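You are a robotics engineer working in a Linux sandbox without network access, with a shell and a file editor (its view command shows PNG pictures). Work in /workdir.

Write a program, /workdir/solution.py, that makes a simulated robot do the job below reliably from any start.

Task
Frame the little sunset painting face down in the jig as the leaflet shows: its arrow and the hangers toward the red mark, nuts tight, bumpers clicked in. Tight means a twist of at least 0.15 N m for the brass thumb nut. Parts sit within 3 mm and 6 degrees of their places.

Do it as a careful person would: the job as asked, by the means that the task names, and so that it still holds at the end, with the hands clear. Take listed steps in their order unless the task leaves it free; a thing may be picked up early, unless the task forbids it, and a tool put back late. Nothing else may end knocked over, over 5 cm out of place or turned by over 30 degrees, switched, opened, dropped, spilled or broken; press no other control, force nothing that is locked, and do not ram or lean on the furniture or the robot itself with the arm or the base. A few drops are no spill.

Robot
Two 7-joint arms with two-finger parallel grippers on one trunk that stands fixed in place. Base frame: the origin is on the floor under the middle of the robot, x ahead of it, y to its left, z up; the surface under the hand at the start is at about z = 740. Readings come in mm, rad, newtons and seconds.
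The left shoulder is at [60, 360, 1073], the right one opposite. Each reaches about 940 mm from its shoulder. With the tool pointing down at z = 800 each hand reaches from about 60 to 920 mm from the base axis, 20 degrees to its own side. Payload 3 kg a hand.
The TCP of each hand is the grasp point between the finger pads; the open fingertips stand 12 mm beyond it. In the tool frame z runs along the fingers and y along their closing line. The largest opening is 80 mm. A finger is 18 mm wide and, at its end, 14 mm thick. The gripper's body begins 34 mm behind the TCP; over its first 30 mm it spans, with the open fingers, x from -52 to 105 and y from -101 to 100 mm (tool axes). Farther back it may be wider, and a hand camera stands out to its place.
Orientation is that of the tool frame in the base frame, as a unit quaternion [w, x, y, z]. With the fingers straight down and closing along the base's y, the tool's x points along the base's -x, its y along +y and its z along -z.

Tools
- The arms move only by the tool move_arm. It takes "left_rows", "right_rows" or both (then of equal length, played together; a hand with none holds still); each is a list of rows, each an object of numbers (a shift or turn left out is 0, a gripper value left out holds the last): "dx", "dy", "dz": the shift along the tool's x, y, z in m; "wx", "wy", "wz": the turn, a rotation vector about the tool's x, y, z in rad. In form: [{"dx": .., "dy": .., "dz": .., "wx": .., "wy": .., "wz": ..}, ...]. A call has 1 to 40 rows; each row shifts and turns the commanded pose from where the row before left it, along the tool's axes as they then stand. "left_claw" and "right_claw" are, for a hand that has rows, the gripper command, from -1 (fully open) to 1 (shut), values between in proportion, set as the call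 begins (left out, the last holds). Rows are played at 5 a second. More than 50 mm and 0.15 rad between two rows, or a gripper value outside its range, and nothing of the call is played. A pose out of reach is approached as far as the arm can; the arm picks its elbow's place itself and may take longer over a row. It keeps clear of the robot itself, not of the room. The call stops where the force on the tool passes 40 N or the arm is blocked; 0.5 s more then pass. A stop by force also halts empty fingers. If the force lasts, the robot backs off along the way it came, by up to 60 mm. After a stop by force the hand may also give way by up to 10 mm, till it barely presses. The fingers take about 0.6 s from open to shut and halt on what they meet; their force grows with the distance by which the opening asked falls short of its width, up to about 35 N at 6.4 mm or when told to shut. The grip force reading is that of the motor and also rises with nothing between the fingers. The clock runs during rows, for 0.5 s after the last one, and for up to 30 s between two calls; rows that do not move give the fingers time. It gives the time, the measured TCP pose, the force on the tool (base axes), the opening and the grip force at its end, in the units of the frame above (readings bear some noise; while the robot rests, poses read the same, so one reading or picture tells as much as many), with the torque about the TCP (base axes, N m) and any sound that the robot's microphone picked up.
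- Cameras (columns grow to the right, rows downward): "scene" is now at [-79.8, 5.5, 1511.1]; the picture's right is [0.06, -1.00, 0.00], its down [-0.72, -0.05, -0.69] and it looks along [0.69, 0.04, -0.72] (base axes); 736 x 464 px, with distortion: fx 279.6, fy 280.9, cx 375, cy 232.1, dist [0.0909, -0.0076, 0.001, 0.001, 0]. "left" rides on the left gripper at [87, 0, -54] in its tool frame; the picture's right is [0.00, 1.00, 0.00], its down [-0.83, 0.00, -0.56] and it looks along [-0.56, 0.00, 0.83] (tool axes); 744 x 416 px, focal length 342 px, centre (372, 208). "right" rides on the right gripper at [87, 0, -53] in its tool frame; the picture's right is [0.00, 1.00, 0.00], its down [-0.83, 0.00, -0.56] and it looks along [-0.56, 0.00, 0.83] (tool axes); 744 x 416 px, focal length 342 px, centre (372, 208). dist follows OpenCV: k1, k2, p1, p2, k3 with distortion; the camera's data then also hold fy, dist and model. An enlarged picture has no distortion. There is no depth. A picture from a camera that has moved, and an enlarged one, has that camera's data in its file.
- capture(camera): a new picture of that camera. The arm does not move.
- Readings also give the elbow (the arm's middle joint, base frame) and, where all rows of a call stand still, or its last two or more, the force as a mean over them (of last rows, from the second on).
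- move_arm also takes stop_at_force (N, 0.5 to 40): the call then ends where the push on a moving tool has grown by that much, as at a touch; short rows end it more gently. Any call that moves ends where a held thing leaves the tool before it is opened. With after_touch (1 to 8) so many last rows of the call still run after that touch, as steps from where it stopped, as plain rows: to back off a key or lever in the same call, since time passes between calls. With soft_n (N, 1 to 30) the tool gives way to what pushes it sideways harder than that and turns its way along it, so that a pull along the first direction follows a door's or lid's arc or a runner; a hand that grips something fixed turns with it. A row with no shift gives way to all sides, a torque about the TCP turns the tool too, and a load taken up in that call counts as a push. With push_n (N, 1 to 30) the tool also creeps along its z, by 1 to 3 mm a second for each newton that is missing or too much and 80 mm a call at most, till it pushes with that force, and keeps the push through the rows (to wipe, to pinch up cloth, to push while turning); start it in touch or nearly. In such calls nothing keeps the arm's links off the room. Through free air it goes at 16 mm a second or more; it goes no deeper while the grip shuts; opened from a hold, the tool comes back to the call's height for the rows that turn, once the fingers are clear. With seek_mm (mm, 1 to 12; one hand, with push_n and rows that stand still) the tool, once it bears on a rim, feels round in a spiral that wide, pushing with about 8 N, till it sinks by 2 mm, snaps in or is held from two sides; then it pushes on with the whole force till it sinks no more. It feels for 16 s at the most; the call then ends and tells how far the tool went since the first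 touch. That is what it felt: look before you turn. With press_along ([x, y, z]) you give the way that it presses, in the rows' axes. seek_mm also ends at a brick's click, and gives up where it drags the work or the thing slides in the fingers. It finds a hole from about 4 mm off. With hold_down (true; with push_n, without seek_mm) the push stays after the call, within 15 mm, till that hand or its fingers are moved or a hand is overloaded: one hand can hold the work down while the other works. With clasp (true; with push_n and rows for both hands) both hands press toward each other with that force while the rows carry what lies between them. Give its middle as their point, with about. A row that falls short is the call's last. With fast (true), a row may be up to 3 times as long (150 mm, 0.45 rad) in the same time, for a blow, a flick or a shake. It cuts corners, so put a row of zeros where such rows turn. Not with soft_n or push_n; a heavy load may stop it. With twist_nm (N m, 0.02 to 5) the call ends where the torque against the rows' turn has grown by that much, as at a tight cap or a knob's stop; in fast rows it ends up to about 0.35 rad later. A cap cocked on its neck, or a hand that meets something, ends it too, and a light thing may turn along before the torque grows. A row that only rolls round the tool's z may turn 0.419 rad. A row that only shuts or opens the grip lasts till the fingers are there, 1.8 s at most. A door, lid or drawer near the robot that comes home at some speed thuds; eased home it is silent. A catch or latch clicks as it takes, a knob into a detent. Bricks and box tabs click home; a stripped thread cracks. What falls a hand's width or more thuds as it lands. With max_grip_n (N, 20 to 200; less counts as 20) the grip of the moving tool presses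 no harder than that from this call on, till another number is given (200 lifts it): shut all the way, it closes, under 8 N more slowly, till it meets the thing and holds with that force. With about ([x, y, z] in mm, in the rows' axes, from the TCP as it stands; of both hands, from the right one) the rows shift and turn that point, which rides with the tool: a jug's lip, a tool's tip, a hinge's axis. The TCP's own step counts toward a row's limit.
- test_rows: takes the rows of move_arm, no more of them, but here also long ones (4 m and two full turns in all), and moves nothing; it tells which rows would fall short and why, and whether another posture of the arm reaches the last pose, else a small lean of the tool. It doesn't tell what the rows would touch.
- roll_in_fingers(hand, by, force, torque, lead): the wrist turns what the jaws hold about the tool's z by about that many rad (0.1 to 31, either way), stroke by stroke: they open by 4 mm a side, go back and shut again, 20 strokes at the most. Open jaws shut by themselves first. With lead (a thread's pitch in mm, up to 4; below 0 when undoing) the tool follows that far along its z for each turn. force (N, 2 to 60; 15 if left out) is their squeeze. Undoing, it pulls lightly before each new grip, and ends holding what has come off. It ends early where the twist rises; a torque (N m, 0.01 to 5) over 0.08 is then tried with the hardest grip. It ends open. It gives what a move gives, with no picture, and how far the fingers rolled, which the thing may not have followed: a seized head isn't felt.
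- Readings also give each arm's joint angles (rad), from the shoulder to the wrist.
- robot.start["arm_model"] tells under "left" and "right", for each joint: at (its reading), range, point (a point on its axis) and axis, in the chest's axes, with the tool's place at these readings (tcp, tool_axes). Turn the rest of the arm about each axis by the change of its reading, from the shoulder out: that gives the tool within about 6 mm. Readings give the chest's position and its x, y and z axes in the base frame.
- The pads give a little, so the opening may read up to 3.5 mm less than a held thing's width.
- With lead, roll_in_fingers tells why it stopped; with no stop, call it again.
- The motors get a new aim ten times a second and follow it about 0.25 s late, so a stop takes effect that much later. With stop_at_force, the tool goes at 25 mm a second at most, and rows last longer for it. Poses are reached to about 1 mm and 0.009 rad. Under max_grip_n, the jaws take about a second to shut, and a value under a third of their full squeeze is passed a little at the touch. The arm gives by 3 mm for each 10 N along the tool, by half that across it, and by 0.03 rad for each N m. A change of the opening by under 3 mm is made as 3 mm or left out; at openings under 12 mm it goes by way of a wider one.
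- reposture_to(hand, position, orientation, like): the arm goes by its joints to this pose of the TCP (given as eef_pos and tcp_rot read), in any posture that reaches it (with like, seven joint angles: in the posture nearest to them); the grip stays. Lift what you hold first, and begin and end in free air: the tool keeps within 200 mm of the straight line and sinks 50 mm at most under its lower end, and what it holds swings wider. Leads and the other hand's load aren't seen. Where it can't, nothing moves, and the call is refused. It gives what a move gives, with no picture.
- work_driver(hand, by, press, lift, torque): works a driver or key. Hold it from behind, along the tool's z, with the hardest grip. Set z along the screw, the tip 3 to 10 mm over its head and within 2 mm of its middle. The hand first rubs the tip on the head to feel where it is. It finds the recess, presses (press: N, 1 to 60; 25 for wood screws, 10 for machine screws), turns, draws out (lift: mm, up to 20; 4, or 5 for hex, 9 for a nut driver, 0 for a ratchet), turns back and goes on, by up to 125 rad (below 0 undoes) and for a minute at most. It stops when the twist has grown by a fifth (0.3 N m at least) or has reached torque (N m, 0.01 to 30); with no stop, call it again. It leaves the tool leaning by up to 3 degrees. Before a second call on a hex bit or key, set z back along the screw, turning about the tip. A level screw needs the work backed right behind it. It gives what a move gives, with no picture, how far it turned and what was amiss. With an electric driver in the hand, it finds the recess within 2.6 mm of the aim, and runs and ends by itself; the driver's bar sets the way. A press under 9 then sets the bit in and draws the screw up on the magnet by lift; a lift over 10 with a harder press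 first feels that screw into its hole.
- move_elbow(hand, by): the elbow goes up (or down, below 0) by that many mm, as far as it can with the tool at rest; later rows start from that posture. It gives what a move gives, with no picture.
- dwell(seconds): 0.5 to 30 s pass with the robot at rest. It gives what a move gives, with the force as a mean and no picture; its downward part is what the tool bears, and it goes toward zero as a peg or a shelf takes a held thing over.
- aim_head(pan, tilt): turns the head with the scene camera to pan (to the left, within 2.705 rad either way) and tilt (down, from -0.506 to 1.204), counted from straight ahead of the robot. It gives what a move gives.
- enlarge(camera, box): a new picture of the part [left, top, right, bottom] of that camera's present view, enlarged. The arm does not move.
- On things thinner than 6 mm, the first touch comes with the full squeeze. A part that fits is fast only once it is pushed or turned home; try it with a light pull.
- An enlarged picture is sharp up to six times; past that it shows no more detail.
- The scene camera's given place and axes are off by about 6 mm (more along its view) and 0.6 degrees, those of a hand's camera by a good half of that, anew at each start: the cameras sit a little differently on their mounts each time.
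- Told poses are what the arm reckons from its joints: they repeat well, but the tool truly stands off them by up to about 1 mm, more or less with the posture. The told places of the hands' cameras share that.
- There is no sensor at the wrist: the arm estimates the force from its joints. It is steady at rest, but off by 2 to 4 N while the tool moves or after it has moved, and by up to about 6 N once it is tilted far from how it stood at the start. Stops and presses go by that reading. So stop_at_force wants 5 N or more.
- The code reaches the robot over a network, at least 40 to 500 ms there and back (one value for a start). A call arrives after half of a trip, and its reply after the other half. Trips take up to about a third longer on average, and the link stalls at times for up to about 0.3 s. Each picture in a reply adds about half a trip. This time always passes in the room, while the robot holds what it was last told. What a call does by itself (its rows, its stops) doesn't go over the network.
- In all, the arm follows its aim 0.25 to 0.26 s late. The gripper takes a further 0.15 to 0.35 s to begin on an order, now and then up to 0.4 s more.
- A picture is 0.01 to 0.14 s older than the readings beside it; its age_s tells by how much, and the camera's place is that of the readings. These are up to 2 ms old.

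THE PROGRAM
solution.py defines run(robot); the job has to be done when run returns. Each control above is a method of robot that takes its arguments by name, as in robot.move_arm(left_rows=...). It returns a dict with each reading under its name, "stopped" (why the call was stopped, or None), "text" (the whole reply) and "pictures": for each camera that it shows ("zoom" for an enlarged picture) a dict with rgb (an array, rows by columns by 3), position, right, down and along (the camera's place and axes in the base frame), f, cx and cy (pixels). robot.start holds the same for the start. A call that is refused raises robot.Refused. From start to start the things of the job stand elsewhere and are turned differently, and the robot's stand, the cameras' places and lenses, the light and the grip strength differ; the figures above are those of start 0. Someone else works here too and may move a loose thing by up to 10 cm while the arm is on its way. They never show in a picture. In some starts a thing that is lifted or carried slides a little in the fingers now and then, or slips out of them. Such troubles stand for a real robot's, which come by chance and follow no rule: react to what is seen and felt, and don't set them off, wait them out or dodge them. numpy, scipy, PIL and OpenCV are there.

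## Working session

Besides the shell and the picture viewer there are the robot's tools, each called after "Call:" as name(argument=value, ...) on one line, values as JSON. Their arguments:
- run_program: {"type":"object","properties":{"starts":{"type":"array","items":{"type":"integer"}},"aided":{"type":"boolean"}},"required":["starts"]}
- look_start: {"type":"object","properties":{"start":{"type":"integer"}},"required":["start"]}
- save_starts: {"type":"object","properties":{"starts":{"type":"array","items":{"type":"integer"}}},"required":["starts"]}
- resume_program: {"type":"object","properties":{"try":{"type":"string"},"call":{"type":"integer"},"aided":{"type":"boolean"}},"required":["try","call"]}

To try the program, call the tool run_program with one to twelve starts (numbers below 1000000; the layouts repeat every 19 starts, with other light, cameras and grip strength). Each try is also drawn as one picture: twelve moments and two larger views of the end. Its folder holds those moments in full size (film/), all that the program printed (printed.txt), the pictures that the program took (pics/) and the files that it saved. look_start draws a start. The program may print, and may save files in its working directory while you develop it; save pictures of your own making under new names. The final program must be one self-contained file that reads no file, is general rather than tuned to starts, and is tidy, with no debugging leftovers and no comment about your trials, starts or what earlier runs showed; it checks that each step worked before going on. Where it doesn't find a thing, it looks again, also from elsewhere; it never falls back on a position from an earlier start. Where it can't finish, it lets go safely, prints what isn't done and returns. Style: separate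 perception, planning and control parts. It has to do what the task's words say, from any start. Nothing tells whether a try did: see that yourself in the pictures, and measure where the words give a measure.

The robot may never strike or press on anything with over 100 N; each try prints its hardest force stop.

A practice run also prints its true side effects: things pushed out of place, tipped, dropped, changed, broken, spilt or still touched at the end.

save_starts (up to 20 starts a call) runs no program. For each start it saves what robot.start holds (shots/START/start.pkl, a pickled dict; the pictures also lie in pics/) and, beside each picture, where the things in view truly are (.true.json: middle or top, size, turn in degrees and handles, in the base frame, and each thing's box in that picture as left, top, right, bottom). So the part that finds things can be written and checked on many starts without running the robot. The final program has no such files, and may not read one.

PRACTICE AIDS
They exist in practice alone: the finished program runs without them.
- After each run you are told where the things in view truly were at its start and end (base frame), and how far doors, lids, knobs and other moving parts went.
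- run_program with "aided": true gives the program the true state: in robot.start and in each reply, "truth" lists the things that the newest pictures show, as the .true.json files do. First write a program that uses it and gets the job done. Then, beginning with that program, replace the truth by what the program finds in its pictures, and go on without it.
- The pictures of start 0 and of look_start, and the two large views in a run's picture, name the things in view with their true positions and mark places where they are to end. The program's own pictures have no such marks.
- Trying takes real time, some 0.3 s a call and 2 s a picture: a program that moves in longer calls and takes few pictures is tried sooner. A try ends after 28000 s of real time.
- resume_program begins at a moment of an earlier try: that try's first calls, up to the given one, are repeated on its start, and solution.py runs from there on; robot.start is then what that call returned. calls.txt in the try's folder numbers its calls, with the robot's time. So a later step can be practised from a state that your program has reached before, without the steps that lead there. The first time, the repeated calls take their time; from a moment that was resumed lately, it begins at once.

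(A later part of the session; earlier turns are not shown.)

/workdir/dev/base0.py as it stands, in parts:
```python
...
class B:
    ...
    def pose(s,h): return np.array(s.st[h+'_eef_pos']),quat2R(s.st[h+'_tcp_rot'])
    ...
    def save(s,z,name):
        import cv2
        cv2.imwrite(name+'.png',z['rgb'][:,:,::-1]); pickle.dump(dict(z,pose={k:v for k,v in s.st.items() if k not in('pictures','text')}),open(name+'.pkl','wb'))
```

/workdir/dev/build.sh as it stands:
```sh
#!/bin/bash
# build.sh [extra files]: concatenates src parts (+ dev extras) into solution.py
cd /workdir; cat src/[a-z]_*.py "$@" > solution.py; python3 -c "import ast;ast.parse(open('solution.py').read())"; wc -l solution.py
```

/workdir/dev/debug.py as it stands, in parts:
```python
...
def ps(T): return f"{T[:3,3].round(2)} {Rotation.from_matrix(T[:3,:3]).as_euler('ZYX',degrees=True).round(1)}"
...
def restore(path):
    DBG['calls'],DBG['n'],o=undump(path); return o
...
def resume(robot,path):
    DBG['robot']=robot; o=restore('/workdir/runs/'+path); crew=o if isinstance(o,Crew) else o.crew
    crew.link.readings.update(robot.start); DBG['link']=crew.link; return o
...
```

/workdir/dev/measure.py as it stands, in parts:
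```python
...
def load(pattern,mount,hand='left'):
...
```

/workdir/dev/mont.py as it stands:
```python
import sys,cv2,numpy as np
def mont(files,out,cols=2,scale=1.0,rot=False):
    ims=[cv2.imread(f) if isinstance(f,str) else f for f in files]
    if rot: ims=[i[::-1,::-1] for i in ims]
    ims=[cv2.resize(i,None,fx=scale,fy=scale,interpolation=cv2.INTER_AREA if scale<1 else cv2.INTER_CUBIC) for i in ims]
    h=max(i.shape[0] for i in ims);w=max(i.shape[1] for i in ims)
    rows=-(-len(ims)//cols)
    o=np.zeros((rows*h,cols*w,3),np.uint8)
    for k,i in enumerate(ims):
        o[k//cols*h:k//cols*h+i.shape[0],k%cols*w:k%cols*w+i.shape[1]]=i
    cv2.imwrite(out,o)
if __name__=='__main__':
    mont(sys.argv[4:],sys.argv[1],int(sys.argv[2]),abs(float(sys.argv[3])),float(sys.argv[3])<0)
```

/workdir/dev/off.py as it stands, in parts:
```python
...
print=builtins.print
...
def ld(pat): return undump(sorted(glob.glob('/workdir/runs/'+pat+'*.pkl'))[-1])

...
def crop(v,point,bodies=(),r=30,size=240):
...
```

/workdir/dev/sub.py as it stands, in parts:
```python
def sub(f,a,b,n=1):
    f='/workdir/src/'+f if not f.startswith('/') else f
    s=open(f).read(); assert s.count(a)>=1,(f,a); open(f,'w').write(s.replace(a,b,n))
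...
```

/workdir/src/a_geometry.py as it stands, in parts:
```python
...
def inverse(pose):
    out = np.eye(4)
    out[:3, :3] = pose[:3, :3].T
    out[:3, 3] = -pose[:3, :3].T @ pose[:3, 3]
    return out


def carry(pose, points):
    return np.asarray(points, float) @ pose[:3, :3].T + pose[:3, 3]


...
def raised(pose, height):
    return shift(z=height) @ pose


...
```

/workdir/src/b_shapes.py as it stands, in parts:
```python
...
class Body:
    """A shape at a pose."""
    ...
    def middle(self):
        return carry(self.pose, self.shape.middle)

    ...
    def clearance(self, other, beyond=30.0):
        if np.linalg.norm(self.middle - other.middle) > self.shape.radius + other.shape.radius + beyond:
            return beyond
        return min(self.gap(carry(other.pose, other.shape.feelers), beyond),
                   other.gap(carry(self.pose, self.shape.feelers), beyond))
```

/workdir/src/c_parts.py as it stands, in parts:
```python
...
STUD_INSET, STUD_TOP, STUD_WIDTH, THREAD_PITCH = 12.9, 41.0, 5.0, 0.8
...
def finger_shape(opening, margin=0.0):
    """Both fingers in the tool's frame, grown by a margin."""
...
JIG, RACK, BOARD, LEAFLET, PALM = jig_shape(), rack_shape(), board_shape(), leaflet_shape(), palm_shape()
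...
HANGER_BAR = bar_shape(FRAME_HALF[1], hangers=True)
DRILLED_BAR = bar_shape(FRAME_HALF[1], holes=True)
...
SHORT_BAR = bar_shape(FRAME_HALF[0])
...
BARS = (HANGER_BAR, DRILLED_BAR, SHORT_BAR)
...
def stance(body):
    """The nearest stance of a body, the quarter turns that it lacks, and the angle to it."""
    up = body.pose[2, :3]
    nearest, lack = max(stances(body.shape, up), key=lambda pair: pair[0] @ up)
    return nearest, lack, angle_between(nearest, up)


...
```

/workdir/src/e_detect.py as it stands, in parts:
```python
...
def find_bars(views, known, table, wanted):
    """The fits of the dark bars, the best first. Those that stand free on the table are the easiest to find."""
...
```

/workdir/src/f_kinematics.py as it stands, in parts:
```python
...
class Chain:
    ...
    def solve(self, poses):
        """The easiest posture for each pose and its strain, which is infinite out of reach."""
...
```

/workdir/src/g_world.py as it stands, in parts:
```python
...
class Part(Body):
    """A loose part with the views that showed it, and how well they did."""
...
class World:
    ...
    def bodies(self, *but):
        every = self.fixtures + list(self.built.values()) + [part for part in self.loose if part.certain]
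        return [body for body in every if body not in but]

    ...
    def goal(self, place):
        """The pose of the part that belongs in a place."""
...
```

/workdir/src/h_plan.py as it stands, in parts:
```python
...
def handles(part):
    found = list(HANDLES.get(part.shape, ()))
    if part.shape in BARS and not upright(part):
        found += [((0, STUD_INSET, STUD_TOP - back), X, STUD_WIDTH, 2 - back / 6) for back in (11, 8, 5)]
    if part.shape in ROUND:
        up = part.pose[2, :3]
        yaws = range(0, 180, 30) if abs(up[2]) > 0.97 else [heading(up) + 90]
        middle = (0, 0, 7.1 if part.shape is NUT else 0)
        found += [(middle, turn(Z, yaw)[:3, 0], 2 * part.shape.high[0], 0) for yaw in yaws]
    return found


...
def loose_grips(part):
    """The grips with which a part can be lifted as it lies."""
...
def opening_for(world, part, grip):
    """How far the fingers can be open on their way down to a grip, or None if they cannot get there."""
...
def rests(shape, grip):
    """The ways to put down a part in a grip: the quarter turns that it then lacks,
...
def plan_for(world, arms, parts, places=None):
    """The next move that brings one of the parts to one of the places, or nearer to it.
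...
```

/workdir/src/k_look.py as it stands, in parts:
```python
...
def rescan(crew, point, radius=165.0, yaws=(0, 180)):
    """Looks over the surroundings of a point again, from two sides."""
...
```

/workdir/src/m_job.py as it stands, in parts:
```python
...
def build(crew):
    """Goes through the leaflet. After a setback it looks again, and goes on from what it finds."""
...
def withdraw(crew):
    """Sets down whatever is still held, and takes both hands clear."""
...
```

```bash
cd /workdir && cat > /tmp/t12.py <<'EOF'
exec(open('/workdir/dev/off.py').read())
crew=restore('/workdir/runs/045_start135/ck_survey.pkl'); w=crew.world
for sh,pl in ((HANGER_BAR,0),(DRILLED_BAR,2)): w.built['bar',pl]=Body(sh,w.goal(('bar',pl)))
w.loose=[p for p in w.loose if p.shape not in BARS]
V=[ld(f'045_start135/d{n:03d}')[0] for n in (18,19)]
r=find_bars(V,w.bodies(),w.table,lambda p:np.linalg.norm(p[:2]-(737,379))<265)
cv2.imwrite('/tmp/a.png',np.hstack([crop(v,r[-1].body.middle if stance(r[-1].body)[1] else r[0].body.middle,[m.body for m in r],130,700) for v in V]))
for m in r: w.loose.append(Part(m.body.shape,m.body.pose))
p=[p for p in w.loose if p.shape is SHORT_BAR and stance(p)[1]][0]
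import pickle
np.save('/tmp/side.npy',np.array([m.body.pose for m in r]))
print(p.pose.round(2), w.table, stance(p))
G=loose_grips(p); print(len(G), collections.Counter(g.width for g in G))
for g in G:
    t=p.pose@g.tool
    st=[round(float(a.chain.solve([t])[1][0]),1) for a in crew.arms]
    print(g.width, t[:3,3].round(1), t[:3,2].round(2), t[:3,0].round(2), st, opening_for(w,p,g), [(l,round(a),round(s)) for l,a,s in rests(p.shape,g)])
EOF
python3 /tmp/t12.py 2>&1 | head -120
```

```text
[[  0.87   0.17  -0.46 739.67]
 [  0.49  -0.3    0.82 299.77]
 [ -0.    -0.94  -0.34 771.67]
 [  0.     0.     0.     1.  ]] 740.3525528625494 (array([-0.  , -0.94, -0.34]), 1, 0.007171839148731476)
234 Counter({5.0: 234})
5.0 [728.  320.5 753.3] [-0.  0. -1.] [-0.49  0.87 -0.  ] [0.1, inf] None [(1, 0, 0)]
5.0 [728.  320.5 754.8] [-0.  0. -1.] [-0.49  0.87 -0.  ] [0.1, inf] None [(1, 0, 0)]
5.0 [728.  320.5 756.3] [-0.  0. -1.] [-0.49  0.87 -0.  ] [0.1, inf] None [(1, 0, 0)]
5.0 [728.  320.5 757.8] [-0.  0. -1.] [-0.49  0.87 -0.  ] [0.1, inf] None [(1, 0, 0)]
5.0 [728.  320.5 759.3] [-0.  0. -1.] [-0.49  0.87 -0.  ] [0.1, inf] None [(1, 0, 0)]
5.0 [727.8 320.8 753.9] [ 0.06 -0.11 -0.99] [-0.49  0.86 -0.12] [0.2, inf] None [(1, -7, 0)]
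5.0 [727.8 320.8 755.4] [ 0.06 -0.11 -0.99] [-0.49  0.86 -0.12] [0.2, inf] None [(1, -7, 0)]
5.0 [727.8 320.8 756.9] [ 0.06 -0.11 -0.99] [-0.49  0.86 -0.12] [0.2, inf] None [(1, -7, 0)]
5.0 [727.8 320.8 758.4] [ 0.06 -0.11 -0.99] [-0.49  0.86 -0.12] [0.2, inf] None [(1, -7, 0)]
5.0 [727.8 320.8 759.9] [ 0.06 -0.11 -0.99] [-0.49  0.86 -0.12] [0.2, inf] None [(1, -7, 0)]
5.0 [728.2 320.1 753.9] [-0.06  0.11 -0.99] [-0.49  0.86  0.12] [0.2, inf] None [(1, 7, 0)]
5.0 [728.2 320.1 755.4] [-0.06  0.11 -0.99] [-0.49  0.86  0.12] [0.2, inf] None [(1, 7, 0)]
5.0 [728.2 320.1 756.9] [-0.06  0.11 -0.99] [-0.49  0.86  0.12] [0.2, inf] None [(1, 7, 0)]
5.0 [728.2 320.1 758.4] [-0.06  0.11 -0.99] [-0.49  0.86  0.12] [0.2, inf] None [(1, 7, 0)]
5.0 [728.2 320.1 759.9] [-0.06  0.11 -0.99] [-0.49  0.86  0.12] [0.2, inf] None [(1, 7, 0)]
5.0 [727.7 321.1 754.3] [ 0.12 -0.21 -0.97] [-0.48  0.85 -0.24] [0.2, inf] None [(1, -14, 0)]
5.0 [727.7 321.1 755.8] [ 0.12 -0.21 -0.97] [-0.48  0.85 -0.24] [0.2, inf] None [(1, -14, 0)]
5.0 [727.7 321.1 757.3] [ 0.12 -0.21 -0.97] [-0.48  0.85 -0.24] [0.2, inf] None [(1, -14, 0)]
5.0 [727.7 321.1 758.8] [ 0.12 -0.21 -0.97] [-0.48  0.85 -0.24] [0.2, inf] None [(1, -14, 0)]
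5.0 [727.7 321.1 760.3] [ 0.12 -0.21 -0.97] [-0.48  0.85 -0.24] [0.2, inf] None [(1, -14, 0)]
5.0 [728.4 319.8 754.3] [-0.12  0.21 -0.97] [-0.48  0.85  0.24] [0.2, inf] None [(1, 14, 0)]
5.0 [728.4 319.8 755.8] [-0.12  0.21 -0.97] [-0.48  0.85  0.24] [0.2, inf] None [(1, 14, 0)]
5.0 [728.4 319.8 757.3] [-0.12  0.21 -0.97] [-0.48  0.85  0.24] [0.2, inf] None [(1, 14, 0)]
5.0 [728.4 319.8 758.8] [-0.12  0.21 -0.97] [-0.48  0.85  0.24] [0.2, inf] None [(1, 14, 0)]
5.0 [728.4 319.8 760.3] [-0.12  0.21 -0.97] [-0.48  0.85  0.24] [0.2, inf] None [(1, 14, 0)]
5.0 [727.4 321.5 754.5] [ 0.2  -0.35 -0.91] [-0.45  0.8  -0.41] [0.5, inf] None [(1, -24, 0)]
5.0 [727.4 321.5 756. ] [ 0.2  -0.35 -0.91] [-0.45  0.8  -0.41] [0.5, inf] None [(1, -24, 0)]
5.0 [727.4 321.5 757.5] [ 0.2  -0.35 -0.91] [-0.45  0.8  -0.41] [0.5, inf] None [(1, -24, 0)]
5.0 [727.4 321.5 759. ] [ 0.2  -0.35 -0.91] [-0.45  0.8  -0.41] [0.5, inf] None [(1, -24, 0)]
5.0 [727.4 321.5 760.5] [ 0.2  -0.35 -0.91] [-0.45  0.8  -0.41] [0.5, inf] None [(1, -24, 0)]
5.0 [728.6 319.4 754.5] [-0.2   0.35 -0.91] [-0.45  0.8   0.41] [0.3, inf] None [(1, 24, 0)]
5.0 [728.6 319.4 756. ] [-0.2   0.35 -0.91] [-0.45  0.8   0.41] [0.3, inf] None [(1, 24, 0)]
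5.0 [728.6 319.4 757.5] [-0.2   0.35 -0.91] [-0.45  0.8   0.41] [0.3, inf] None [(1, 24, 0)]
5.0 [728.6 319.4 759. ] [-0.2   0.35 -0.91] [-0.45  0.8   0.41] [0.3, inf] None [(1, 24, 0)]
5.0 [728.6 319.4 760.5] [-0.2   0.35 -0.91] [-0.45  0.8   0.41] [0.3, inf] None [(1, 24, 0)]
5.0 [728.9 318.9 754.2] [-0.29  0.51 -0.81] [-0.4   0.7   0.59] [0.5, inf] None [(1, 36, 0)]
5.0 [728.9 318.9 755.7] [-0.29  0.51 -0.81] [-0.4   0.7   0.59] [0.5, inf] None [(1, 36, 0)]
5.0 [728.9 318.9 757.2] [-0.29  0.51 -0.81] [-0.4   0.7   0.59] [0.5, inf] None [(1, 36, 0)]
5.0 [728.9 318.9 758.7] [-0.29  0.51 -0.81] [-0.4   0.7   0.59] [0.5, inf] None [(1, 36, 0)]
5.0 [728.9 318.9 760.2] [-0.29  0.51 -0.81] [-0.4   0.7   0.59] [0.5, inf] None [(1, 36, 0)]
5.0 [729.1 318.6 753.6] [-0.35  0.63 -0.69] [-0.34  0.61  0.72] [1.1, inf] None [(1, 46, 0)]
5.0 [729.1 318.6 755.1] [-0.35  0.63 -0.69] [-0.34  0.61  0.72] [1.1, inf] None [(1, 46, 0)]
5.0 [729.1 318.6 756.6] [-0.35  0.63 -0.69] [-0.34  0.61  0.72] [1.0, inf] None [(1, 46, 0)]
5.0 [729.1 318.6 758.1] [-0.35  0.63 -0.69] [-0.34  0.61  0.72] [1.0, inf] None [(1, 46, 0)]
5.0 [729.1 318.6 759.6] [-0.35  0.63 -0.69] [-0.34  0.61  0.72] [1.0, inf] None [(1, 46, 0)]
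5.0 [728.  320.5 753.3] [-0.  0. -1.] [ 0.49 -0.87  0.  ] [inf, inf] None [(1, 0, 0)]
5.0 [728.  320.5 754.8] [-0.  0. -1.] [ 0.49 -0.87  0.  ] [inf, inf] None [(1, 0, 0)]
5.0 [728.  320.5 756.3] [-0.  0. -1.] [ 0.49 -0.87  0.  ] [inf, inf] None [(1, 0, 0)]
5.0 [728.  320.5 757.8] [-0.  0. -1.] [ 0.49 -0.87  0.  ] [inf, inf] None [(1, 0, 0)]
5.0 [728.  320.5 759.3] [-0.  0. -1.] [ 0.49 -0.87  0.  ] [inf, inf] None [(1, 0, 0)]
5.0 [728.2 320.1 753.9] [-0.06  0.11 -0.99] [ 0.49 -0.86 -0.12] [inf, inf] None [(1, -7, 0)]
5.0 [728.2 320.1 755.4] [-0.06  0.11 -0.99] [ 0.49 -0.86 -0.12] [inf, inf] None [(1, -7, 0)]
5.0 [728.2 320.1 756.9] [-0.06  0.11 -0.99] [ 0.49 -0.86 -0.12] [inf, inf] None [(1, -7, 0)]
5.0 [728.2 320.1 758.4] [-0.06  0.11 -0.99] [ 0.49 -0.86 -0.12] [inf, inf] None [(1, -7, 0)]
5.0 [728.2 320.1 759.9] [-0.06  0.11 -0.99] [ 0.49 -0.86 -0.12] [inf, inf] None [(1, -7, 0)]
5.0 [727.8 320.8 753.9] [ 0.06 -0.11 -0.99] [ 0.49 -0.86  0.12] [2.3, inf] None [(1, 7, 0)]
5.0 [727.8 320.8 755.4] [ 0.06 -0.11 -0.99] [ 0.49 -0.86  0.12] [2.3, inf] None [(1, 7, 0)]
5.0 [727.8 320.8 756.9] [ 0.06 -0.11 -0.99] [ 0.49 -0.86  0.12] [2.3, inf] None [(1, 7, 0)]
5.0 [727.8 320.8 758.4] [ 0.06 -0.11 -0.99] [ 0.49 -0.86  0.12] [2.3, inf] None [(1, 7, 0)]
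5.0 [727.8 320.8 759.9] [ 0.06 -0.11 -0.99] [ 0.49 -0.86  0.12] [2.3, inf] None [(1, 7, 0)]
5.0 [728.4 319.8 754.3] [-0.12  0.21 -0.97] [ 0.48 -0.85 -0.24] [inf, inf] None [(1, -14, 0)]
5.0 [728.4 319.8 755.8] [-0.12  0.21 -0.97] [ 0.48 -0.85 -0.24] [inf, inf] None [(1, -14, 0)]
5.0 [728.4 319.8 757.3] [-0.12  0.21 -0.97] [ 0.48 -0.85 -0.24] [inf, inf] None [(1, -14, 0)]
5.0 [728.4 319.8 758.8] [-0.12  0.21 -0.97] [ 0.48 -0.85 -0.24] [inf, inf] None [(1, -14, 0)]
5.0 [728.4 319.8 760.3] [-0.12  0.21 -0.97] [ 0.48 -0.85 -0.24] [inf, inf] None [(1, -14, 0)]
5.0 [727.7 321.1 754.3] [ 0.12 -0.21 -0.97] [ 0.48 -0.85  0.24] [1.2, inf] None [(1, 14, 0)]
5.0 [727.7 321.1 755.8] [ 0.12 -0.21 -0.97] [ 0.48 -0.85  0.24] [1.2, inf] None [(1, 14, 0)]
5.0 [727.7 321.1 757.3] [ 0.12 -0.21 -0.97] [ 0.48 -0.85  0.24] [1.2, inf] None [(1, 14, 0)]
5.0 [727.7 321.1 758.8] [ 0.12 -0.21 -0.97] [ 0.48 -0.85  0.24] [1.2, inf] None [(1, 14, 0)]
5.0 [727.7 321.1 760.3] [ 0.12 -0.21 -0.97] [ 0.48 -0.85  0.24] [1.2, inf] None [(1, 14, 0)]
5.0 [728.6 319.4 754.5] [-0.2   0.35 -0.91] [ 0.45 -0.8  -0.41] [inf, inf] None [(1, -24, 0)]
5.0 [728.6 319.4 756. ] [-0.2   0.35 -0.91] [ 0.45 -0.8  -0.41] [inf, inf] None [(1, -24, 0)]
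5.0 [728.6 319.4 757.5] [-0.2   0.35 -0.91] [ 0.45 -0.8  -0.41] [inf, inf] None [(1, -24, 0)]
5.0 [728.6 319.4 759. ] [-0.2   0.35 -0.91] [ 0.45 -0.8  -0.41] [inf, inf] None [(1, -24, 0)]
5.0 [728.6 319.4 760.5] [-0.2   0.35 -0.91] [ 0.45 -0.8  -0.41] [inf, inf] None [(1, -24, 0)]
5.0 [727.4 321.5 754.5] [ 0.2  -0.35 -0.91] [ 0.45 -0.8   0.41] [0.7, inf] None [(1, 24, 0)]
5.0 [727.4 321.5 756. ] [ 0.2  -0.35 -0.91] [ 0.45 -0.8   0.41] [0.6, inf] None [(1, 24, 0)]
5.0 [727.4 321.5 757.5] [ 0.2  -0.35 -0.91] [ 0.45 -0.8   0.41] [0.6, inf] None [(1, 24, 0)]
5.0 [727.4 321.5 759. ] [ 0.2  -0.35 -0.91] [ 0.45 -0.8   0.41] [0.6, inf] None [(1, 24, 0)]
5.0 [727.4 321.5 760.5] [ 0.2  -0.35 -0.91] [ 0.45 -0.8   0.41] [0.6, inf] None [(1, 24, 0)]
5.0 [727.2 322.  754.2] [ 0.29 -0.51 -0.81] [ 0.4  -0.7   0.59] [1.2, inf] None [(1, 36, 0)]
5.0 [727.2 322.  755.7] [ 0.29 -0.51 -0.81] [ 0.4  -0.7   0.59] [1.2, inf] None [(1, 36, 0)]
5.0 [727.2 322.  757.2] [ 0.29 -0.51 -0.81] [ 0.4  -0.7   0.59] [1.2, inf] None [(1, 36, 0)]
5.0 [727.2 322.  758.7] [ 0.29 -0.51 -0.81] [ 0.4  -0.7   0.59] [1.2, inf] None [(1, 36, 0)]
5.0 [727.2 322.  760.2] [ 0.29 -0.51 -0.81] [ 0.4  -0.7   0.59] [1.2, inf] None [(1, 36, 0)]
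5.0 [727.  322.3 753.6] [ 0.35 -0.63 -0.69] [ 0.34 -0.61  0.72] [1.9, inf] None [(0, -32, 32), (1, 46, 0)]
5.0 [727.  322.3 755.1] [ 0.35 -0.63 -0.69] [ 0.34 -0.61  0.72] [1.9, inf] None [(0, -32, 32), (1, 46, 0)]
5.0 [727.  322.3 756.6] [ 0.35 -0.63 -0.69] [ 0.34 -0.61  0.72] [1.9, inf] None [(0, -32, 32), (1, 46, 0)]
5.0 [727.  322.3 758.1] [ 0.35 -0.63 -0.69] [ 0.34 -0.61  0.72] [1.9, inf] None [(0, -32, 32), (1, 46, 0)]
5.0 [727.  322.3 759.6] [ 0.35 -0.63 -0.69] [ 0.34 -0.61  0.72] [1.9, inf] None [(0, -32, 32), (1, 46, 0)]
5.0 [726.6 322.9 753.3] [-0.  0. -1.] [-0.49  0.87 -0.  ] [0.1, inf] None [(1, 0, 0)]
5.0 [726.6 322.9 754.8] [-0.  0. -1.] [-0.49  0.87 -0.  ] [0.1, inf] None [(1, 0, 0)]
5.0 [726.6 322.9 756.3] [-0.  0. -1.] [-0.49  0.87 -0.  ] [0.1, inf] None [(1, 0, 0)]
5.0 [726.6 322.9 757.8] [-0.  0. -1.] [-0.49  0.87 -0.  ] [0.1, inf] None [(1, 0, 0)]
5.0 [726.5 323.2 753.9] [ 0.06 -0.11 -0.99] [-0.49  0.86 -0.12] [0.2, inf] None [(1, -7, 0)]
5.0 [726.5 323.2 755.4] [ 0.06 -0.11 -0.99] [-0.49  0.86 -0.12] [0.2, inf] None [(1, -7, 0)]
5.0 [726.5 323.2 756.9] [ 0.06 -0.11 -0.99] [-0.49  0.86 -0.12] [0.2, inf] None [(1, -7, 0)]
5.0 [726.5 323.2 758.4] [ 0.06 -0.11 -0.99] [-0.49  0.86 -0.12] [0.2, inf] None [(1, -7, 0)]
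5.0 [726.8 322.6 753.9] [-0.06  0.11 -0.99] [-0.49  0.86  0.12] [0.2, inf] None [(1, 7, 0)]
5.0 [726.8 322.6 755.4] [-0.06  0.11 -0.99] [-0.49  0.86  0.12] [0.2, inf] None [(1, 7, 0)]
5.0 [726.8 322.6 756.9] [-0.06  0.11 -0.99] [-0.49  0.86  0.12] [0.2, inf] None [(1, 7, 0)]
5.0 [726.8 322.6 758.4] [-0.06  0.11 -0.99] [-0.49  0.86  0.12] [0.2, inf] None [(1, 7, 0)]
5.0 [726.3 323.5 754.3] [ 0.12 -0.21 -0.97] [-0.48  0.85 -0.24] [0.2, inf] None [(1, -14, 0)]
5.0 [726.3 323.5 755.8] [ 0.12 -0.21 -0.97] [-0.48  0.85 -0.24] [0.2, inf] None [(1, -14, 0)]
5.0 [726.3 323.5 757.3] [ 0.12 -0.21 -0.97] [-0.48  0.85 -0.24] [0.2, inf] None [(1, -14, 0)]
5.0 [726.3 323.5 758.8] [ 0.12 -0.21 -0.97] [-0.48  0.85 -0.24] [0.2, inf] None [(1, -14, 0)]
5.0 [727.  322.3 754.3] [-0.12  0.21 -0.97] [-0.48  0.85  0.24] [0.2, inf] None [(1, 14, 0)]
5.0 [727.  322.3 755.8] [-0.12  0.21 -0.97] [-0.48  0.85  0.24] [0.2, inf] None [(1, 14, 0)]
5.0 [727.  322.3 757.3] [-0.12  0.21 -0.97] [-0.48  0.85  0.24] [0.2, inf] None [(1, 14, 0)]
5.0 [727.  322.3 758.8] [-0.12  0.21 -0.97] [-0.48  0.85  0.24] [0.2, inf] None [(1, 14, 0)]
5.0 [726.  324.  754.5] [ 0.2  -0.35 -0.91] [-0.45  0.8  -0.41] [0.5, inf] None [(1, -24, 0)]
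5.0 [726. 324. 756.] [ 0.2  -0.35 -0.91] [-0.45  0.8  -0.41] [0.5, inf] None [(1, -24, 0)]
5.0 [726.  324.  757.5] [ 0.2  -0.35 -0.91] [-0.45  0.8  -0.41] [0.5, inf] None [(1, -24, 0)]
5.0 [726. 324. 759.] [ 0.2  -0.35 -0.91] [-0.45  0.8  -0.41] [0.5, inf] None [(1, -24, 0)]
5.0 [727.2 321.9 754.5] [-0.2   0.35 -0.91] [-0.45  0.8   0.41] [0.3, inf] None [(1, 24, 0)]
```

View /tmp/a.png

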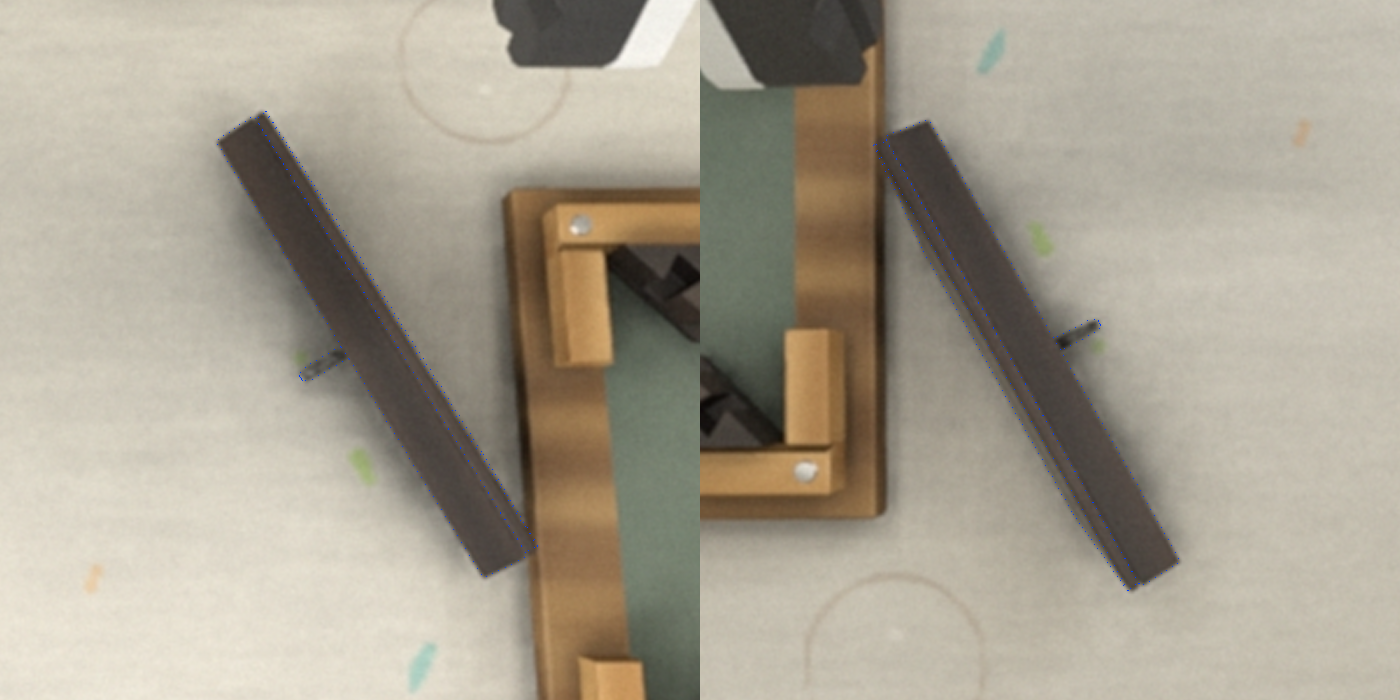

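```bash
cd /workdir && cat dev/sub.py && sed -n 1,202p src/b_shapes.py | grep -n "class Body" -A48 && python3 - <<'EOF'
exec(open('/workdir/dev/sub.py').read())
sub('h_plan.py',"X, STUD_WIDTH, 2 - back / 6) for back in (11, 8, 5)]","X, STUD_WIDTH, 2 - back / 4) for back in (8, 5, 3, 1)]")
EOF
cat > /tmp/t12.py <<'EOF'
exec(open('/workdir/dev/off.py').read())
crew=restore('/workdir/runs/045_start135/ck_survey.pkl'); w=crew.world
for sh,pl in ((HANGER_BAR,0),(DRILLED_BAR,2)): w.built['bar',pl]=Body(sh,w.goal(('bar',pl)))
w.loose=[p for p in w.loose if p.shape not in BARS]
for P in np.load('/tmp/side.npy'): w.loose.append(Part(SHORT_BAR,P))
p=[p for p in w.loose if p.shape is SHORT_BAR and stance(p)[1]][0]
G=loose_grips(p); print(len(G), collections.Counter(g.width for g in G))
for g in G:
    t=p.pose@g.tool
    R=[(l,round(a),round(s)) for l,a,s in rests(p.shape,g)]
    if R and R[0][0]==0:
        st=[round(float(a.chain.solve([t])[1][0]),1) for a in crew.arms]
        print(g.width, t[:3,3].round(1), t[:3,2].round(2), st, opening_for(w,p,g), R, [round(Body(finger_shape(12),raised(t,h)).clearance(p),1) for h in (0,10,25)], round(w.clearance(Body(PALM,t)),1), carry(inverse(g.tool),(0,STUD_INSET,STUD_TOP)).round(1))
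t=time.time(); plan=plan_for(w,crew.arms,[p],[('bar',3)]); print(time.time()-t,plan.arm.side,plan.grip.width,plan.opening,ps(plan.grip.tool),ps(p.pose@plan.grip.tool),ps(plan.goal),stance(Body(p.shape,plan.goal)))
EOF
python3 /tmp/t12.py 2>&1 | head -60
```

```text
def sub(f,a,b,n=1):
    f='/workdir/src/'+f if not f.startswith('/') else f
    s=open(f).read(); assert s.count(a)>=1,(f,a); open(f,'w').write(s.replace(a,b,n))
def cut(f,start,end,new):
    f='/workdir/src/'+f if not f.startswith('/') else f
    s=open(f).read(); a=s.index(start); b=s.index(end,a+1) if end else len(s); open(f,'w').write(s[:a]+new+s[b:])
161:class Body:
162-    """A shape at a pose."""
163-    shape: Shape
164-    pose: np.ndarray
165-
166-    @property
167-    def middle(self):
168-        return carry(self.pose, self.shape.middle)
169-
170-    def hides(self, points, eye):
171-        local = inverse(self.pose)
172-        return self.shape.hides(carry(local, points), carry(local, eye))
173-
174-    @property
175-    def corners(self):
176-        return carry(self.pose, self.shape.corners)
177-
178-    @property
179-    def inner(self):
180-        """Points well inside the body."""
181-        return carry(self.pose, self.shape.middle + 0.7 * (self.shape.feelers - self.shape.middle))
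182-
183-    def overlaps(self, other):
184-        """Whether a good part of this body lies within the other."""
185-        inner = carry(inverse(other.pose), self.inner)
186-        return np.mean(np.any([solid.gap(inner) < 0 for solid in other.shape.solids], axis=0)) > 0.2
187-
188-    def gap(self, points, beyond=30.0):
189-        """The least distance of points from the body, or beyond if they are all farther."""
190-        local, least = carry(inverse(self.pose), points), beyond
191-        local = local[np.all((local > self.shape.low - beyond) & (local < self.shape.high + beyond), axis=1)]
192-        if len(local):
193-            least = min(least, *(solid.gap(local).min() for solid in self.shape.solids))
194-        return least
195-
196-    def clearance(self, other, beyond=30.0):
197-        if np.linalg.norm(self.middle - other.middle) > self.shape.radius + other.shape.radius + beyond:
198-            return beyond
199-        return min(self.gap(carry(other.pose, other.shape.feelers), beyond),
200-                   other.gap(carry(self.pose, self.shape.feelers), beyond))
201-
202-
252 Counter({5.0: 252})
5.0 [725.6 324.8 753.6] [ 0.35 -0.63 -0.69] [1.9, inf] None [(0, -32, 32), (1, 46, 0)] [np.float64(0.9), np.float64(-2.5), np.float64(3.2)] 6.3 [-9.5  0.   1.8]
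5.0 [725.6 324.8 755.1] [ 0.35 -0.63 -0.69] [1.9, inf] None [(0, -32, 32), (1, 46, 0)] [np.float64(0.4), np.float64(-2.6), np.float64(4.6)] 7.8 [-10.6   0.    2.8]
5.0 [725.6 324.8 756.6] [ 0.35 -0.63 -0.69] [1.9, inf] None [(0, -32, 32), (1, 46, 0)] [np.float64(-0.1), np.float64(-2.6), np.float64(6.0)] 9.3 [-11.7   0.    3.8]
5.0 [725.6 324.8 758.1] [ 0.35 -0.63 -0.69] [1.9, inf] None [(0, -32, 32), (1, 46, 0)] [np.float64(-0.6), np.float64(-2.0), np.float64(7.4)] 10.8 [-12.8   0.    4.9]
5.0 [724.2 327.3 753.6] [ 0.35 -0.63 -0.69] [1.9, inf] None [(0, -32, 32), (1, 46, 0)] [np.float64(3.2), np.float64(0.1), np.float64(5.9)] 6.3 [-7.6  0.   3.8]
5.0 [724.2 327.3 755.1] [ 0.35 -0.63 -0.69] [1.9, inf] None [(0, -32, 32), (1, 46, 0)] [np.float64(3.1), np.float64(-0.3), np.float64(5.6)] 7.8 [-8.7  0.   4.8]
5.0 [724.2 327.3 756.6] [ 0.35 -0.63 -0.69] [1.9, inf] None [(0, -32, 32), (1, 46, 0)] [np.float64(2.5), np.float64(-0.3), np.float64(7.0)] 9.3 [-9.7  0.   5.9]
5.0 [724.2 327.3 758.1] [ 0.35 -0.63 -0.69] [1.9, inf] None [(0, -32, 32), (1, 46, 0)] [np.float64(2.0), np.float64(-0.2), np.float64(8.4)] 10.8 [-10.8   0.    6.9]
5.0 [723.3 328.9 753.6] [ 0.35 -0.63 -0.69] [1.9, inf] 17.0 [(0, -32, 32), (1, 46, 0)] [np.float64(3.2), np.float64(1.9), np.float64(6.9)] 6.3 [-6.3  0.   5.1]
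5.0 [723.3 328.9 755.1] [ 0.35 -0.63 -0.69] [1.9, inf] 17.0 [(0, -32, 32), (1, 46, 0)] [np.float64(3.2), np.float64(1.4), np.float64(7.1)] 7.8 [-7.4  0.   6.2]
5.0 [723.3 328.9 756.6] [ 0.35 -0.63 -0.69] [1.9, inf] 17.0 [(0, -32, 32), (1, 46, 0)] [np.float64(3.2), np.float64(1.3), np.float64(7.6)] 9.3 [-8.4  0.   7.2]
5.0 [722.3 330.5 753.6] [ 0.35 -0.63 -0.69] [1.9, inf] 17.0 [(0, -32, 32), (1, 46, 0)] [np.float64(3.2), np.float64(3.7), np.float64(8.2)] 6.3 [-5.   0.   6.5]
5.0 [722.3 330.5 755.1] [ 0.35 -0.63 -0.69] [1.9, inf] 17.0 [(0, -32, 32), (1, 46, 0)] [np.float64(3.2), np.float64(3.2), np.float64(8.9)] 7.8 [-6.   0.   7.5]
5.0 [722.3 330.5 756.6] [ 0.35 -0.63 -0.69] [1.9, inf] 17.0 [(0, -32, 32), (1, 46, 0)] [np.float64(3.2), np.float64(2.6), np.float64(8.4)] 9.3 [-7.1  0.   8.6]
0.602712869644165 left 5.0 17.0 [-0.    5.53 37.6 ] [-90.   64.1 180. ] [723.27 328.89 753.55] [-60.6 -46.  180. ] [672.79 327.8  757.65] [120.    0.  -32.1] (array([0., 0., 1.]), 0, 32.08806910643993)
```

```bash
cd /workdir && cat dev/x14.py dev/debug.py && sed -n 118,130p runs/045_start135/calls.txt | cut -c1-200 && grep -n "" runs/045_start135/log.txt | sed -n 20,50p | cut -c1-220
```

```text
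def run(robot):
    crew=resume(robot,'039_start47/ck_nuts.pkl')
    try: build(crew)
    except (Stuck,Setback) as e: print('Stopped',e)
    withdraw(crew); print('END',undone(crew.world))
# ---- development harness (not part of the final program) ----
import pickle,time,io,os,glob
np.set_printoptions(linewidth=200,precision=2,suppress=True)
import builtins
def print(*a,**k):
    with open('log.txt','a') as f: builtins.print(*a,file=f,**k)
    if DBG.get('loud') or str(a[0] if a else '').startswith(('Setback','Stopped','Not done','The painting','END')): builtins.print(*a,**k)
K=np.array([1,1,1,57.3,57.3,57.3])
def ps(T): return f"{T[:3,3].round(2)} {Rotation.from_matrix(T[:3,:3]).as_euler('ZYX',degrees=True).round(1)}"
SH={v:k for k,v in NAMES.items()}
DBG=dict(calls=0,n=0,t0=time.time())
class _P(pickle.Pickler):
    def persistent_id(s,o):
        if isinstance(o,Shape) and o in NAMES: return ('s',NAMES[o])
        if o is DBG.get('robot'): return ('r','')
        if isinstance(o,type) and o.__module__==__name__: return ('c',o.__name__)
class _U(pickle.Unpickler):
    def persistent_load(s,p): return SH[p[1]] if p[0]=='s' else DBG.get('robot') if p[0]=='r' else globals()[p[1]]
def _vstate(v): d={k:x for k,x in v.__dict__.items() if k!='image'}; d['rgb']=cv2.imencode('.png',v.rgb.astype(np.uint8))[1]; return d
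def _vset(v,d): v.__dict__.update(d); v.rgb=cv2.imdecode(d['rgb'],1).astype(np.float32); v.image=cv2.GaussianBlur(v.rgb,(0,0),0.7)
View.__getstate__=_vstate; View.__setstate__=_vset
def dump(o,name):
    with open(name,'wb') as f: _P(f).dump(o)
def undump(name): return _U(open(name,'rb')).load()
def checkpoint(o,name): dump((DBG['calls'],DBG['n'],o),f"ck_{name}.pkl"); print(f"CHECKPOINT {name} call {DBG['calls']} t={DBG['link'].readings['time_s']} real={time.time()-DBG['t0']:.0f}")
def restore(path):
    DBG['calls'],DBG['n'],o=undump(path); return o
_call=Link.call
def _counted(s,control,**a):
    DBG['link']=s
    try: r=_call(s,control,**a)
    except s.robot.Refused as e: print('REFUSED',control,str(e)[:160]); raise
    DBG['calls']+=1
    if r.get('stopped') and not (('stop_at_force' in a or 'twist_nm' in a) and '40' not in str(r['stopped'])) : print(f"STOP[{DBG['calls']}]",control,str(r['stopped'])[:110])
    if r.get('heard'): print(f"HEARD[{DBG['calls']}]",str(r['heard'])[:60])
    if time.time()-DBG['t0']>DBG.get('cap',9000) and not DBG.get('capped'): DBG['capped']=1; raise Stuck('DEV time cap')
    return r
Link.call=_counted
def draw(v,bodies,screens=(),gain=1.25):
    im=np.clip(255*(v.rgb[:,:,::-1]/255)**(1/gain),0,255).astype(np.uint8)
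    for i,b in enumerate(bodies):
        for p in Trace(v,b,[o for o in list(bodies)+list(screens) if o is not b]).pixels:
            x,y=np.round(p).astype(int); im[y:y+2,x:x+2]=((255,60,0),(0,0,255),(0,200,0))[i%3]
    return np.ascontiguousarray(im[::-1,::-1])
def show(tag,v,*bodies):
    DBG['n']+=1; name=f"d{DBG['n']:03d}_{tag.replace(' ','_')}"; cv2.imwrite(name+'.jpg',draw(v,bodies),[1,90]); dump((v,bodies),name+'.pkl'); return name
def resume(robot,path):
    DBG['robot']=robot; o=restore('/workdir/runs/'+path); crew=o if isinstance(o,Crew) else o.crew
    crew.link.readings.update(robot.start); DBG['link']=crew.link; return o
def say(*a): print(' ',*[(x[:34] if isinstance(x,str) else round(float(x),2) if isinstance(x,float) else x) for x in a])
def note(tag,v,m,ref):
    n=show(tag+'_'+NAMES[m.body.shape],v,m.body)
    e=step_of(inverse(ref)@alike(m.body,ref))*K
    if DBG.get('verbose',1) or tag=='load' and (m.support<0.55 or np.abs(e).max()>1.5): print(f"  {n} s={m.support:.2f}/{m.balance:.2f}",e.round(1))
def stage(crew):
    w=crew.world; key=(len(w.built),len(w.fast))
    name={4:'bars',8:'pegs',9:'painting',13:'clips',17:'nuts'}.get(key[0])
    if name and not DBG.get('ck'+name) and all(p in w.fast for p,b in w.built.items() if b.shape in PROUD): DBG['ck'+name]=1; checkpoint(crew,name)
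_carry_out=carry_out
def carry_out(crew,plan):
    if isinstance(plan,Drag): print(f"[{DBG['calls']} d{DBG['n']}] DRAG {NAMES[plan.part.shape]} {plan.part.middle.round()} {plan.arm.side} lean {angle_between(plan.tool[:3,2],-Z):.0f} o{plan.opening:.0f}"); return _carry_out(crew,plan)
    print(f"[{DBG['calls']} d{DBG['n']}] {NAMES[plan.part.shape]} {plan.part.middle.round()} {plan.arm.side} lean {angle_between((plan.part.pose@plan.grip.tool)[:3,2],-Z):.0f} w{plan.grip.width:.0f} ->",plan.place or (plan.goal[:3,3].round(),round(stance(Body(plan.part.shape,plan.goal))[2])))
    _carry_out(crew,plan)
def stock(w): print(' '.join(f"{NAMES[p.shape][:2]}{p.support*100:.0f}"+(f"/{stance(p)[1]}.{stance(p)[2]:.0f}" if stance(p)[1] or stance(p)[2]>10 else '') for p in w.loose),'| missing',{NAMES[s]:w.missing(s) for s in KIT if w.missing(s)},[NAMES[b.shape][:2] for b in w.fixtures])
_survey=survey
def survey(crew):
    DBG['robot']=crew.link.robot; _survey(crew); stock(crew.world); checkpoint(crew,'survey')
DBG['verbose']=1

_setback_init=Setback.__init__
def _sb(s,message,point=None):
    _setback_init(s,message,point); DBG['sb']=DBG.get('sb',0)+1
    if 'link' in DBG: print(f"[{DBG['calls']} d{DBG['n']}] !", None if point is None else np.round(point))
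    if DBG['sb']==DBG.get('maxsb',14): raise Stuck('DEV setback cap: '+message)
Setback.__init__=_sb
_run=run
def run(robot):
    try: _run(robot)
    finally: print(f"END calls={DBG['calls']} t={DBG['link'].readings['time_s']} real={time.time()-DBG['t0']:.0f} setbacks={DBG.get('sb',0)}")

# ---- logging wrappers ----
import sys as _sys
def _caller(k=2): return _sys._getframe(k).f_code.co_name
def _wrap(owner,name,after):
    old=owner[name] if isinstance(owner,dict) else getattr(owner,name)
    def new(*a,**k):
        pre=[x.pose.copy() if isinstance(x,Body) else None for x in a]
        r=old(*a,**k)
        if 'link' in DBG: after(_caller(),r,pre,*a,**k)
        return r
    owner.__setitem__(name,new) if isinstance(owner,dict) else setattr(owner,name,new)
_G=globals(); Arm.force=property(lambda s: s.reading("wrist_force"))
_wrap(_G,'refit',lambda c,r,pre,views,body,*a,**k: note('examine',views[0],r,pre[1]))
_wrap(_G,'held',lambda c,r,pre,view,guess: note('load',view,r,pre[1]))
_wrap(_G,'sighted',lambda c,r,pre,view,body,*a,**k: note({'sight_hosts':'sighted','sight_skew':'skew','<listcomp>':'listcomp','jig_shift':'jig'}.get(c,'seated'),view,r,pre[1]) if c not in('jig_shift','sight_skew') else None)
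_wrap(_G,'fit',lambda c,r,pre,body,views,*a,**k: note(c,views[0],r,pre[0]) if c in('sight_painting','hand_over') else None)
_wrap(_G,'take_stock',lambda c,r,pre,world,views,wanted: ([show('rescan',v) for v in views],stock(world)) if c=='rescan' else None)
_wrap(_G,'advance',lambda c,r,pre,crew: stage(crew))
_wrap(_G,'sight_skew',lambda c,r,pre,world,arm,side: say('skew',side,r))
_wrap(_G,'sight_part',lambda c,r,pre,world,arm,place,*a: say('height',place,r))
_wrap(Arm,'feel_down',lambda c,r,pre,arm,level: say('feel',c,r,arm.pose[2,3]-level,arm.force[2]))
_wrap(Arm,'press',lambda c,r,pre,arm,force,**k: say('press',c,force,arm.force[2],arm.pose[2,3],k.get('seek_mm','')))
_wrap(Arm,'wiggle',lambda c,r,pre,arm,force: say('wiggle',arm.pose[2,3]))
_wrap(Arm,'screw',lambda c,r,pre,arm,torque: say('screw',torque,r))
_wrap(Arm,'move',lambda c,r,pre,arm,*a,**k: say('closed',c,arm.opening) if k.get('opening')==0 and c in('take','hook_painting','hand_over','drag') else None)
118 216.2 s move_arm
119 217.4 s move_arm
120 218.9 s move_arm
121 219.0 s enlarge
122 220.7 s move_arm
123 222.3 s dwell
124 224.3 s reposture_to
125 225.5 s move_arm
126 226.8 s move_arm
127 226.9 s enlarge
128 231.8 s reposture_to
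129 233.0 s move_arm
130 233.8 s move_arm
20:  closed take 25.5
21:STOP[102] move_arm stopped in row 5 (left hand): the held thing left the tool; the commanded pose is now the measured one
22:[103 d12] ! [732. 371. 831.]
23:Setback: the short bar slipped out of the fingers.
24:pa100/2.0 sh69 cl77 cl76 cl73 pe83 pe82 cl69 pe78 pe74 bu83/1.0 nu73 bu82/1.0 nu70 nu60 nu70 bu46/1.0 sh87 | missing {} ['ji', 'le', 'ea', 'ra', 'bo']
25:[112 d14] short bar [737. 378. 761.] left lean 0 w26 -> ('bar', 1)
26:  d015_examine_short_bar s=0.86/0.89 [-0.1  0.5  0.1 -0.   0.   0. ]
27:  d016_examine_short_bar s=0.80/0.81 [-0.   0.1 -0.   0.   0.  -0.1]
28:  closed take 25.5
29:  d017_load_short_bar s=0.87/0.97 [ 0.1  0.1  0.  -0.   0.2 -0. ]
30:STOP[122] move_arm stopped in row 2 (left hand): the held thing left the tool; the commanded pose is now the measured one
31:HEARD[122] thud
32:[123 d17] ! [737. 379. 878.]
33:Setback: the short bar slipped out of the fingers.
34:pa100/2.0 sh69 cl77 cl76 cl73 pe83 pe82 cl69 pe78 pe74 bu83/1.0 nu73 bu82/1.0 nu70 nu60 nu70 bu46/1.0 | missing {'short bar': 1} ['ji', 'le', 'ea', 'ra', 'bo']
35:[131 d19] short bar [732. 551. 759.] left lean 0 w26 -> ('bar', 1)
36:  d020_examine_short_bar s=0.88/0.89 [-0.  -0.1  1.4 -0.   0.   0. ]
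37:  d021_examine_short_bar s=0.82/0.79 [-0.   0.4  0.  -0.   0.  -0. ]
38:  closed take 25.5
39:  d022_load_short_bar s=0.81/0.93 [ 0.1  0.   0.  -0.1  0.   0.2]
40:  d023_load_short_bar s=0.79/0.93 [ 0.2  0.1  0.  -0.  -0.4  0. ]
41:  d024_seated_short_bar s=0.77/0.87 [ 0.  -0.9  0.  -0.  -0.  -0.2]
42:pa100/2.0 cl77 cl76 cl73 pe83 pe82 cl69 pe78 pe74 bu83/1.0 nu73 bu82/1.0 nu70 nu60 nu70 bu46/1.0 | missing {'short bar': 1} ['ji', 'le', 'ea', 'ra', 'bo']
43:pa100/2.0 cl77 cl76 cl73 pe83 pe82 cl69 pe78 pe74 bu83/1.0 nu73 bu82/1.0 nu70 nu60 nu70 | missing {'short bar': 1} ['ji', 'le', 'ea', 'ra', 'bo']
44:pa100/2.0 cl77 cl76 cl73 pe83 pe82 cl69 pe78 pe74 bu83/1.0 nu73 bu82/1.0 nu70 nu60 nu70 | missing {'short bar': 1} ['ji', 'le', 'ea', 'ra', 'bo']
45:pa100/2.0 cl77 cl76 cl73 pe83 pe82 cl69 pe78 pe74 bu83/1.0 nu73 bu82/1.0 nu70 nu60 nu70 | missing {'short bar': 1} ['ji', 'le', 'ea', 'ra', 'bo']
46:pa100/2.0 cl77 cl76 cl73 pe83 pe82 cl69 pe78 pe74 bu83/1.0 nu73 bu82/1.0 nu70 nu60 nu70 | missing {'short bar': 1} ['ji', 'le', 'ea', 'ra', 'bo']
47:pa100/2.0 cl77 cl76 cl73 pe83 pe82 cl69 pe78 pe74 bu83/1.0 nu73 bu82/1.0 nu70 nu60 nu70 | missing {'short bar': 1} ['ji', 'le', 'ea', 'ra', 'bo']
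48:pa100/2.0 cl77 cl76 cl73 pe83 pe82 cl69 pe78 pe74 bu83/1.0 nu73 bu82/1.0 nu70 nu60 nu70 | missing {'short bar': 1} ['ji', 'le', 'ea', 'ra', 'bo']
49:pa100/2.0 cl77 cl76 cl73 pe83 pe82 cl69 pe78 pe74 bu83/1.0 nu73 bu82/1.0 nu70 nu60 nu70 | missing {'short bar': 1} ['ji', 'le', 'ea', 'ra', 'bo']
50:pa100/2.0 cl77 cl76 cl73 pe83 pe82 cl69 pe78 pe74 bu83/1.0 nu73 bu82/1.0 nu70 nu60 nu70 | missing {'short bar': 1} ['ji', 'le', 'ea', 'ra', 'bo']
```

```bash
cd /workdir && cat > dev/x15.py <<'EOF'
def run(robot):
    crew=resume(robot,'045_start135/ck_survey.pkl'); w=crew.world
    for sh,pl in ((HANGER_BAR,0),(DRILLED_BAR,2)): w.built['bar',pl]=Body(sh,w.goal(('bar',pl)))
    w.loose=[p for p in w.loose if p.shape not in BARS or p.shape is SHORT_BAR and p.middle[1]>500]
    for a in crew.arms: a.aim=a.pose; a.load=None; a.parked=False
    _adv=globals()['advance']
    def adv(crew):
        return len(crew.world.built)<4 and _adv(crew)
    globals()['advance']=adv
    try:
        rescan(crew,np.array([737.,379,878])); build(crew)
    except (Stuck,Setback) as e: print('Stopped',e)
    withdraw(crew); print('END',len(crew.world.built))
EOF
dev/build.sh dev/debug.py dev/x15.py && python3 dev/lint.py
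```

```text
3103 solution.py
undefined []
unused member Arm ROW_MM
unused global io
unused global os
unused global glob
unused global ps
unused member _P persistent_id
unused member _U persistent_load
long fit 35
unused local persistent_id {'s'}
unused local persistent_load {'s'}
unread attr __getstate__ 3006
unread attr __setstate__ 3006
lines 3104 over120 [2992, 3004, 3005, 3010, 3019, 3031, 3039, 3043, 3046, 3047, 3049, 3064, 3080, 3081, 3082, 3090]
3 blanks []
```

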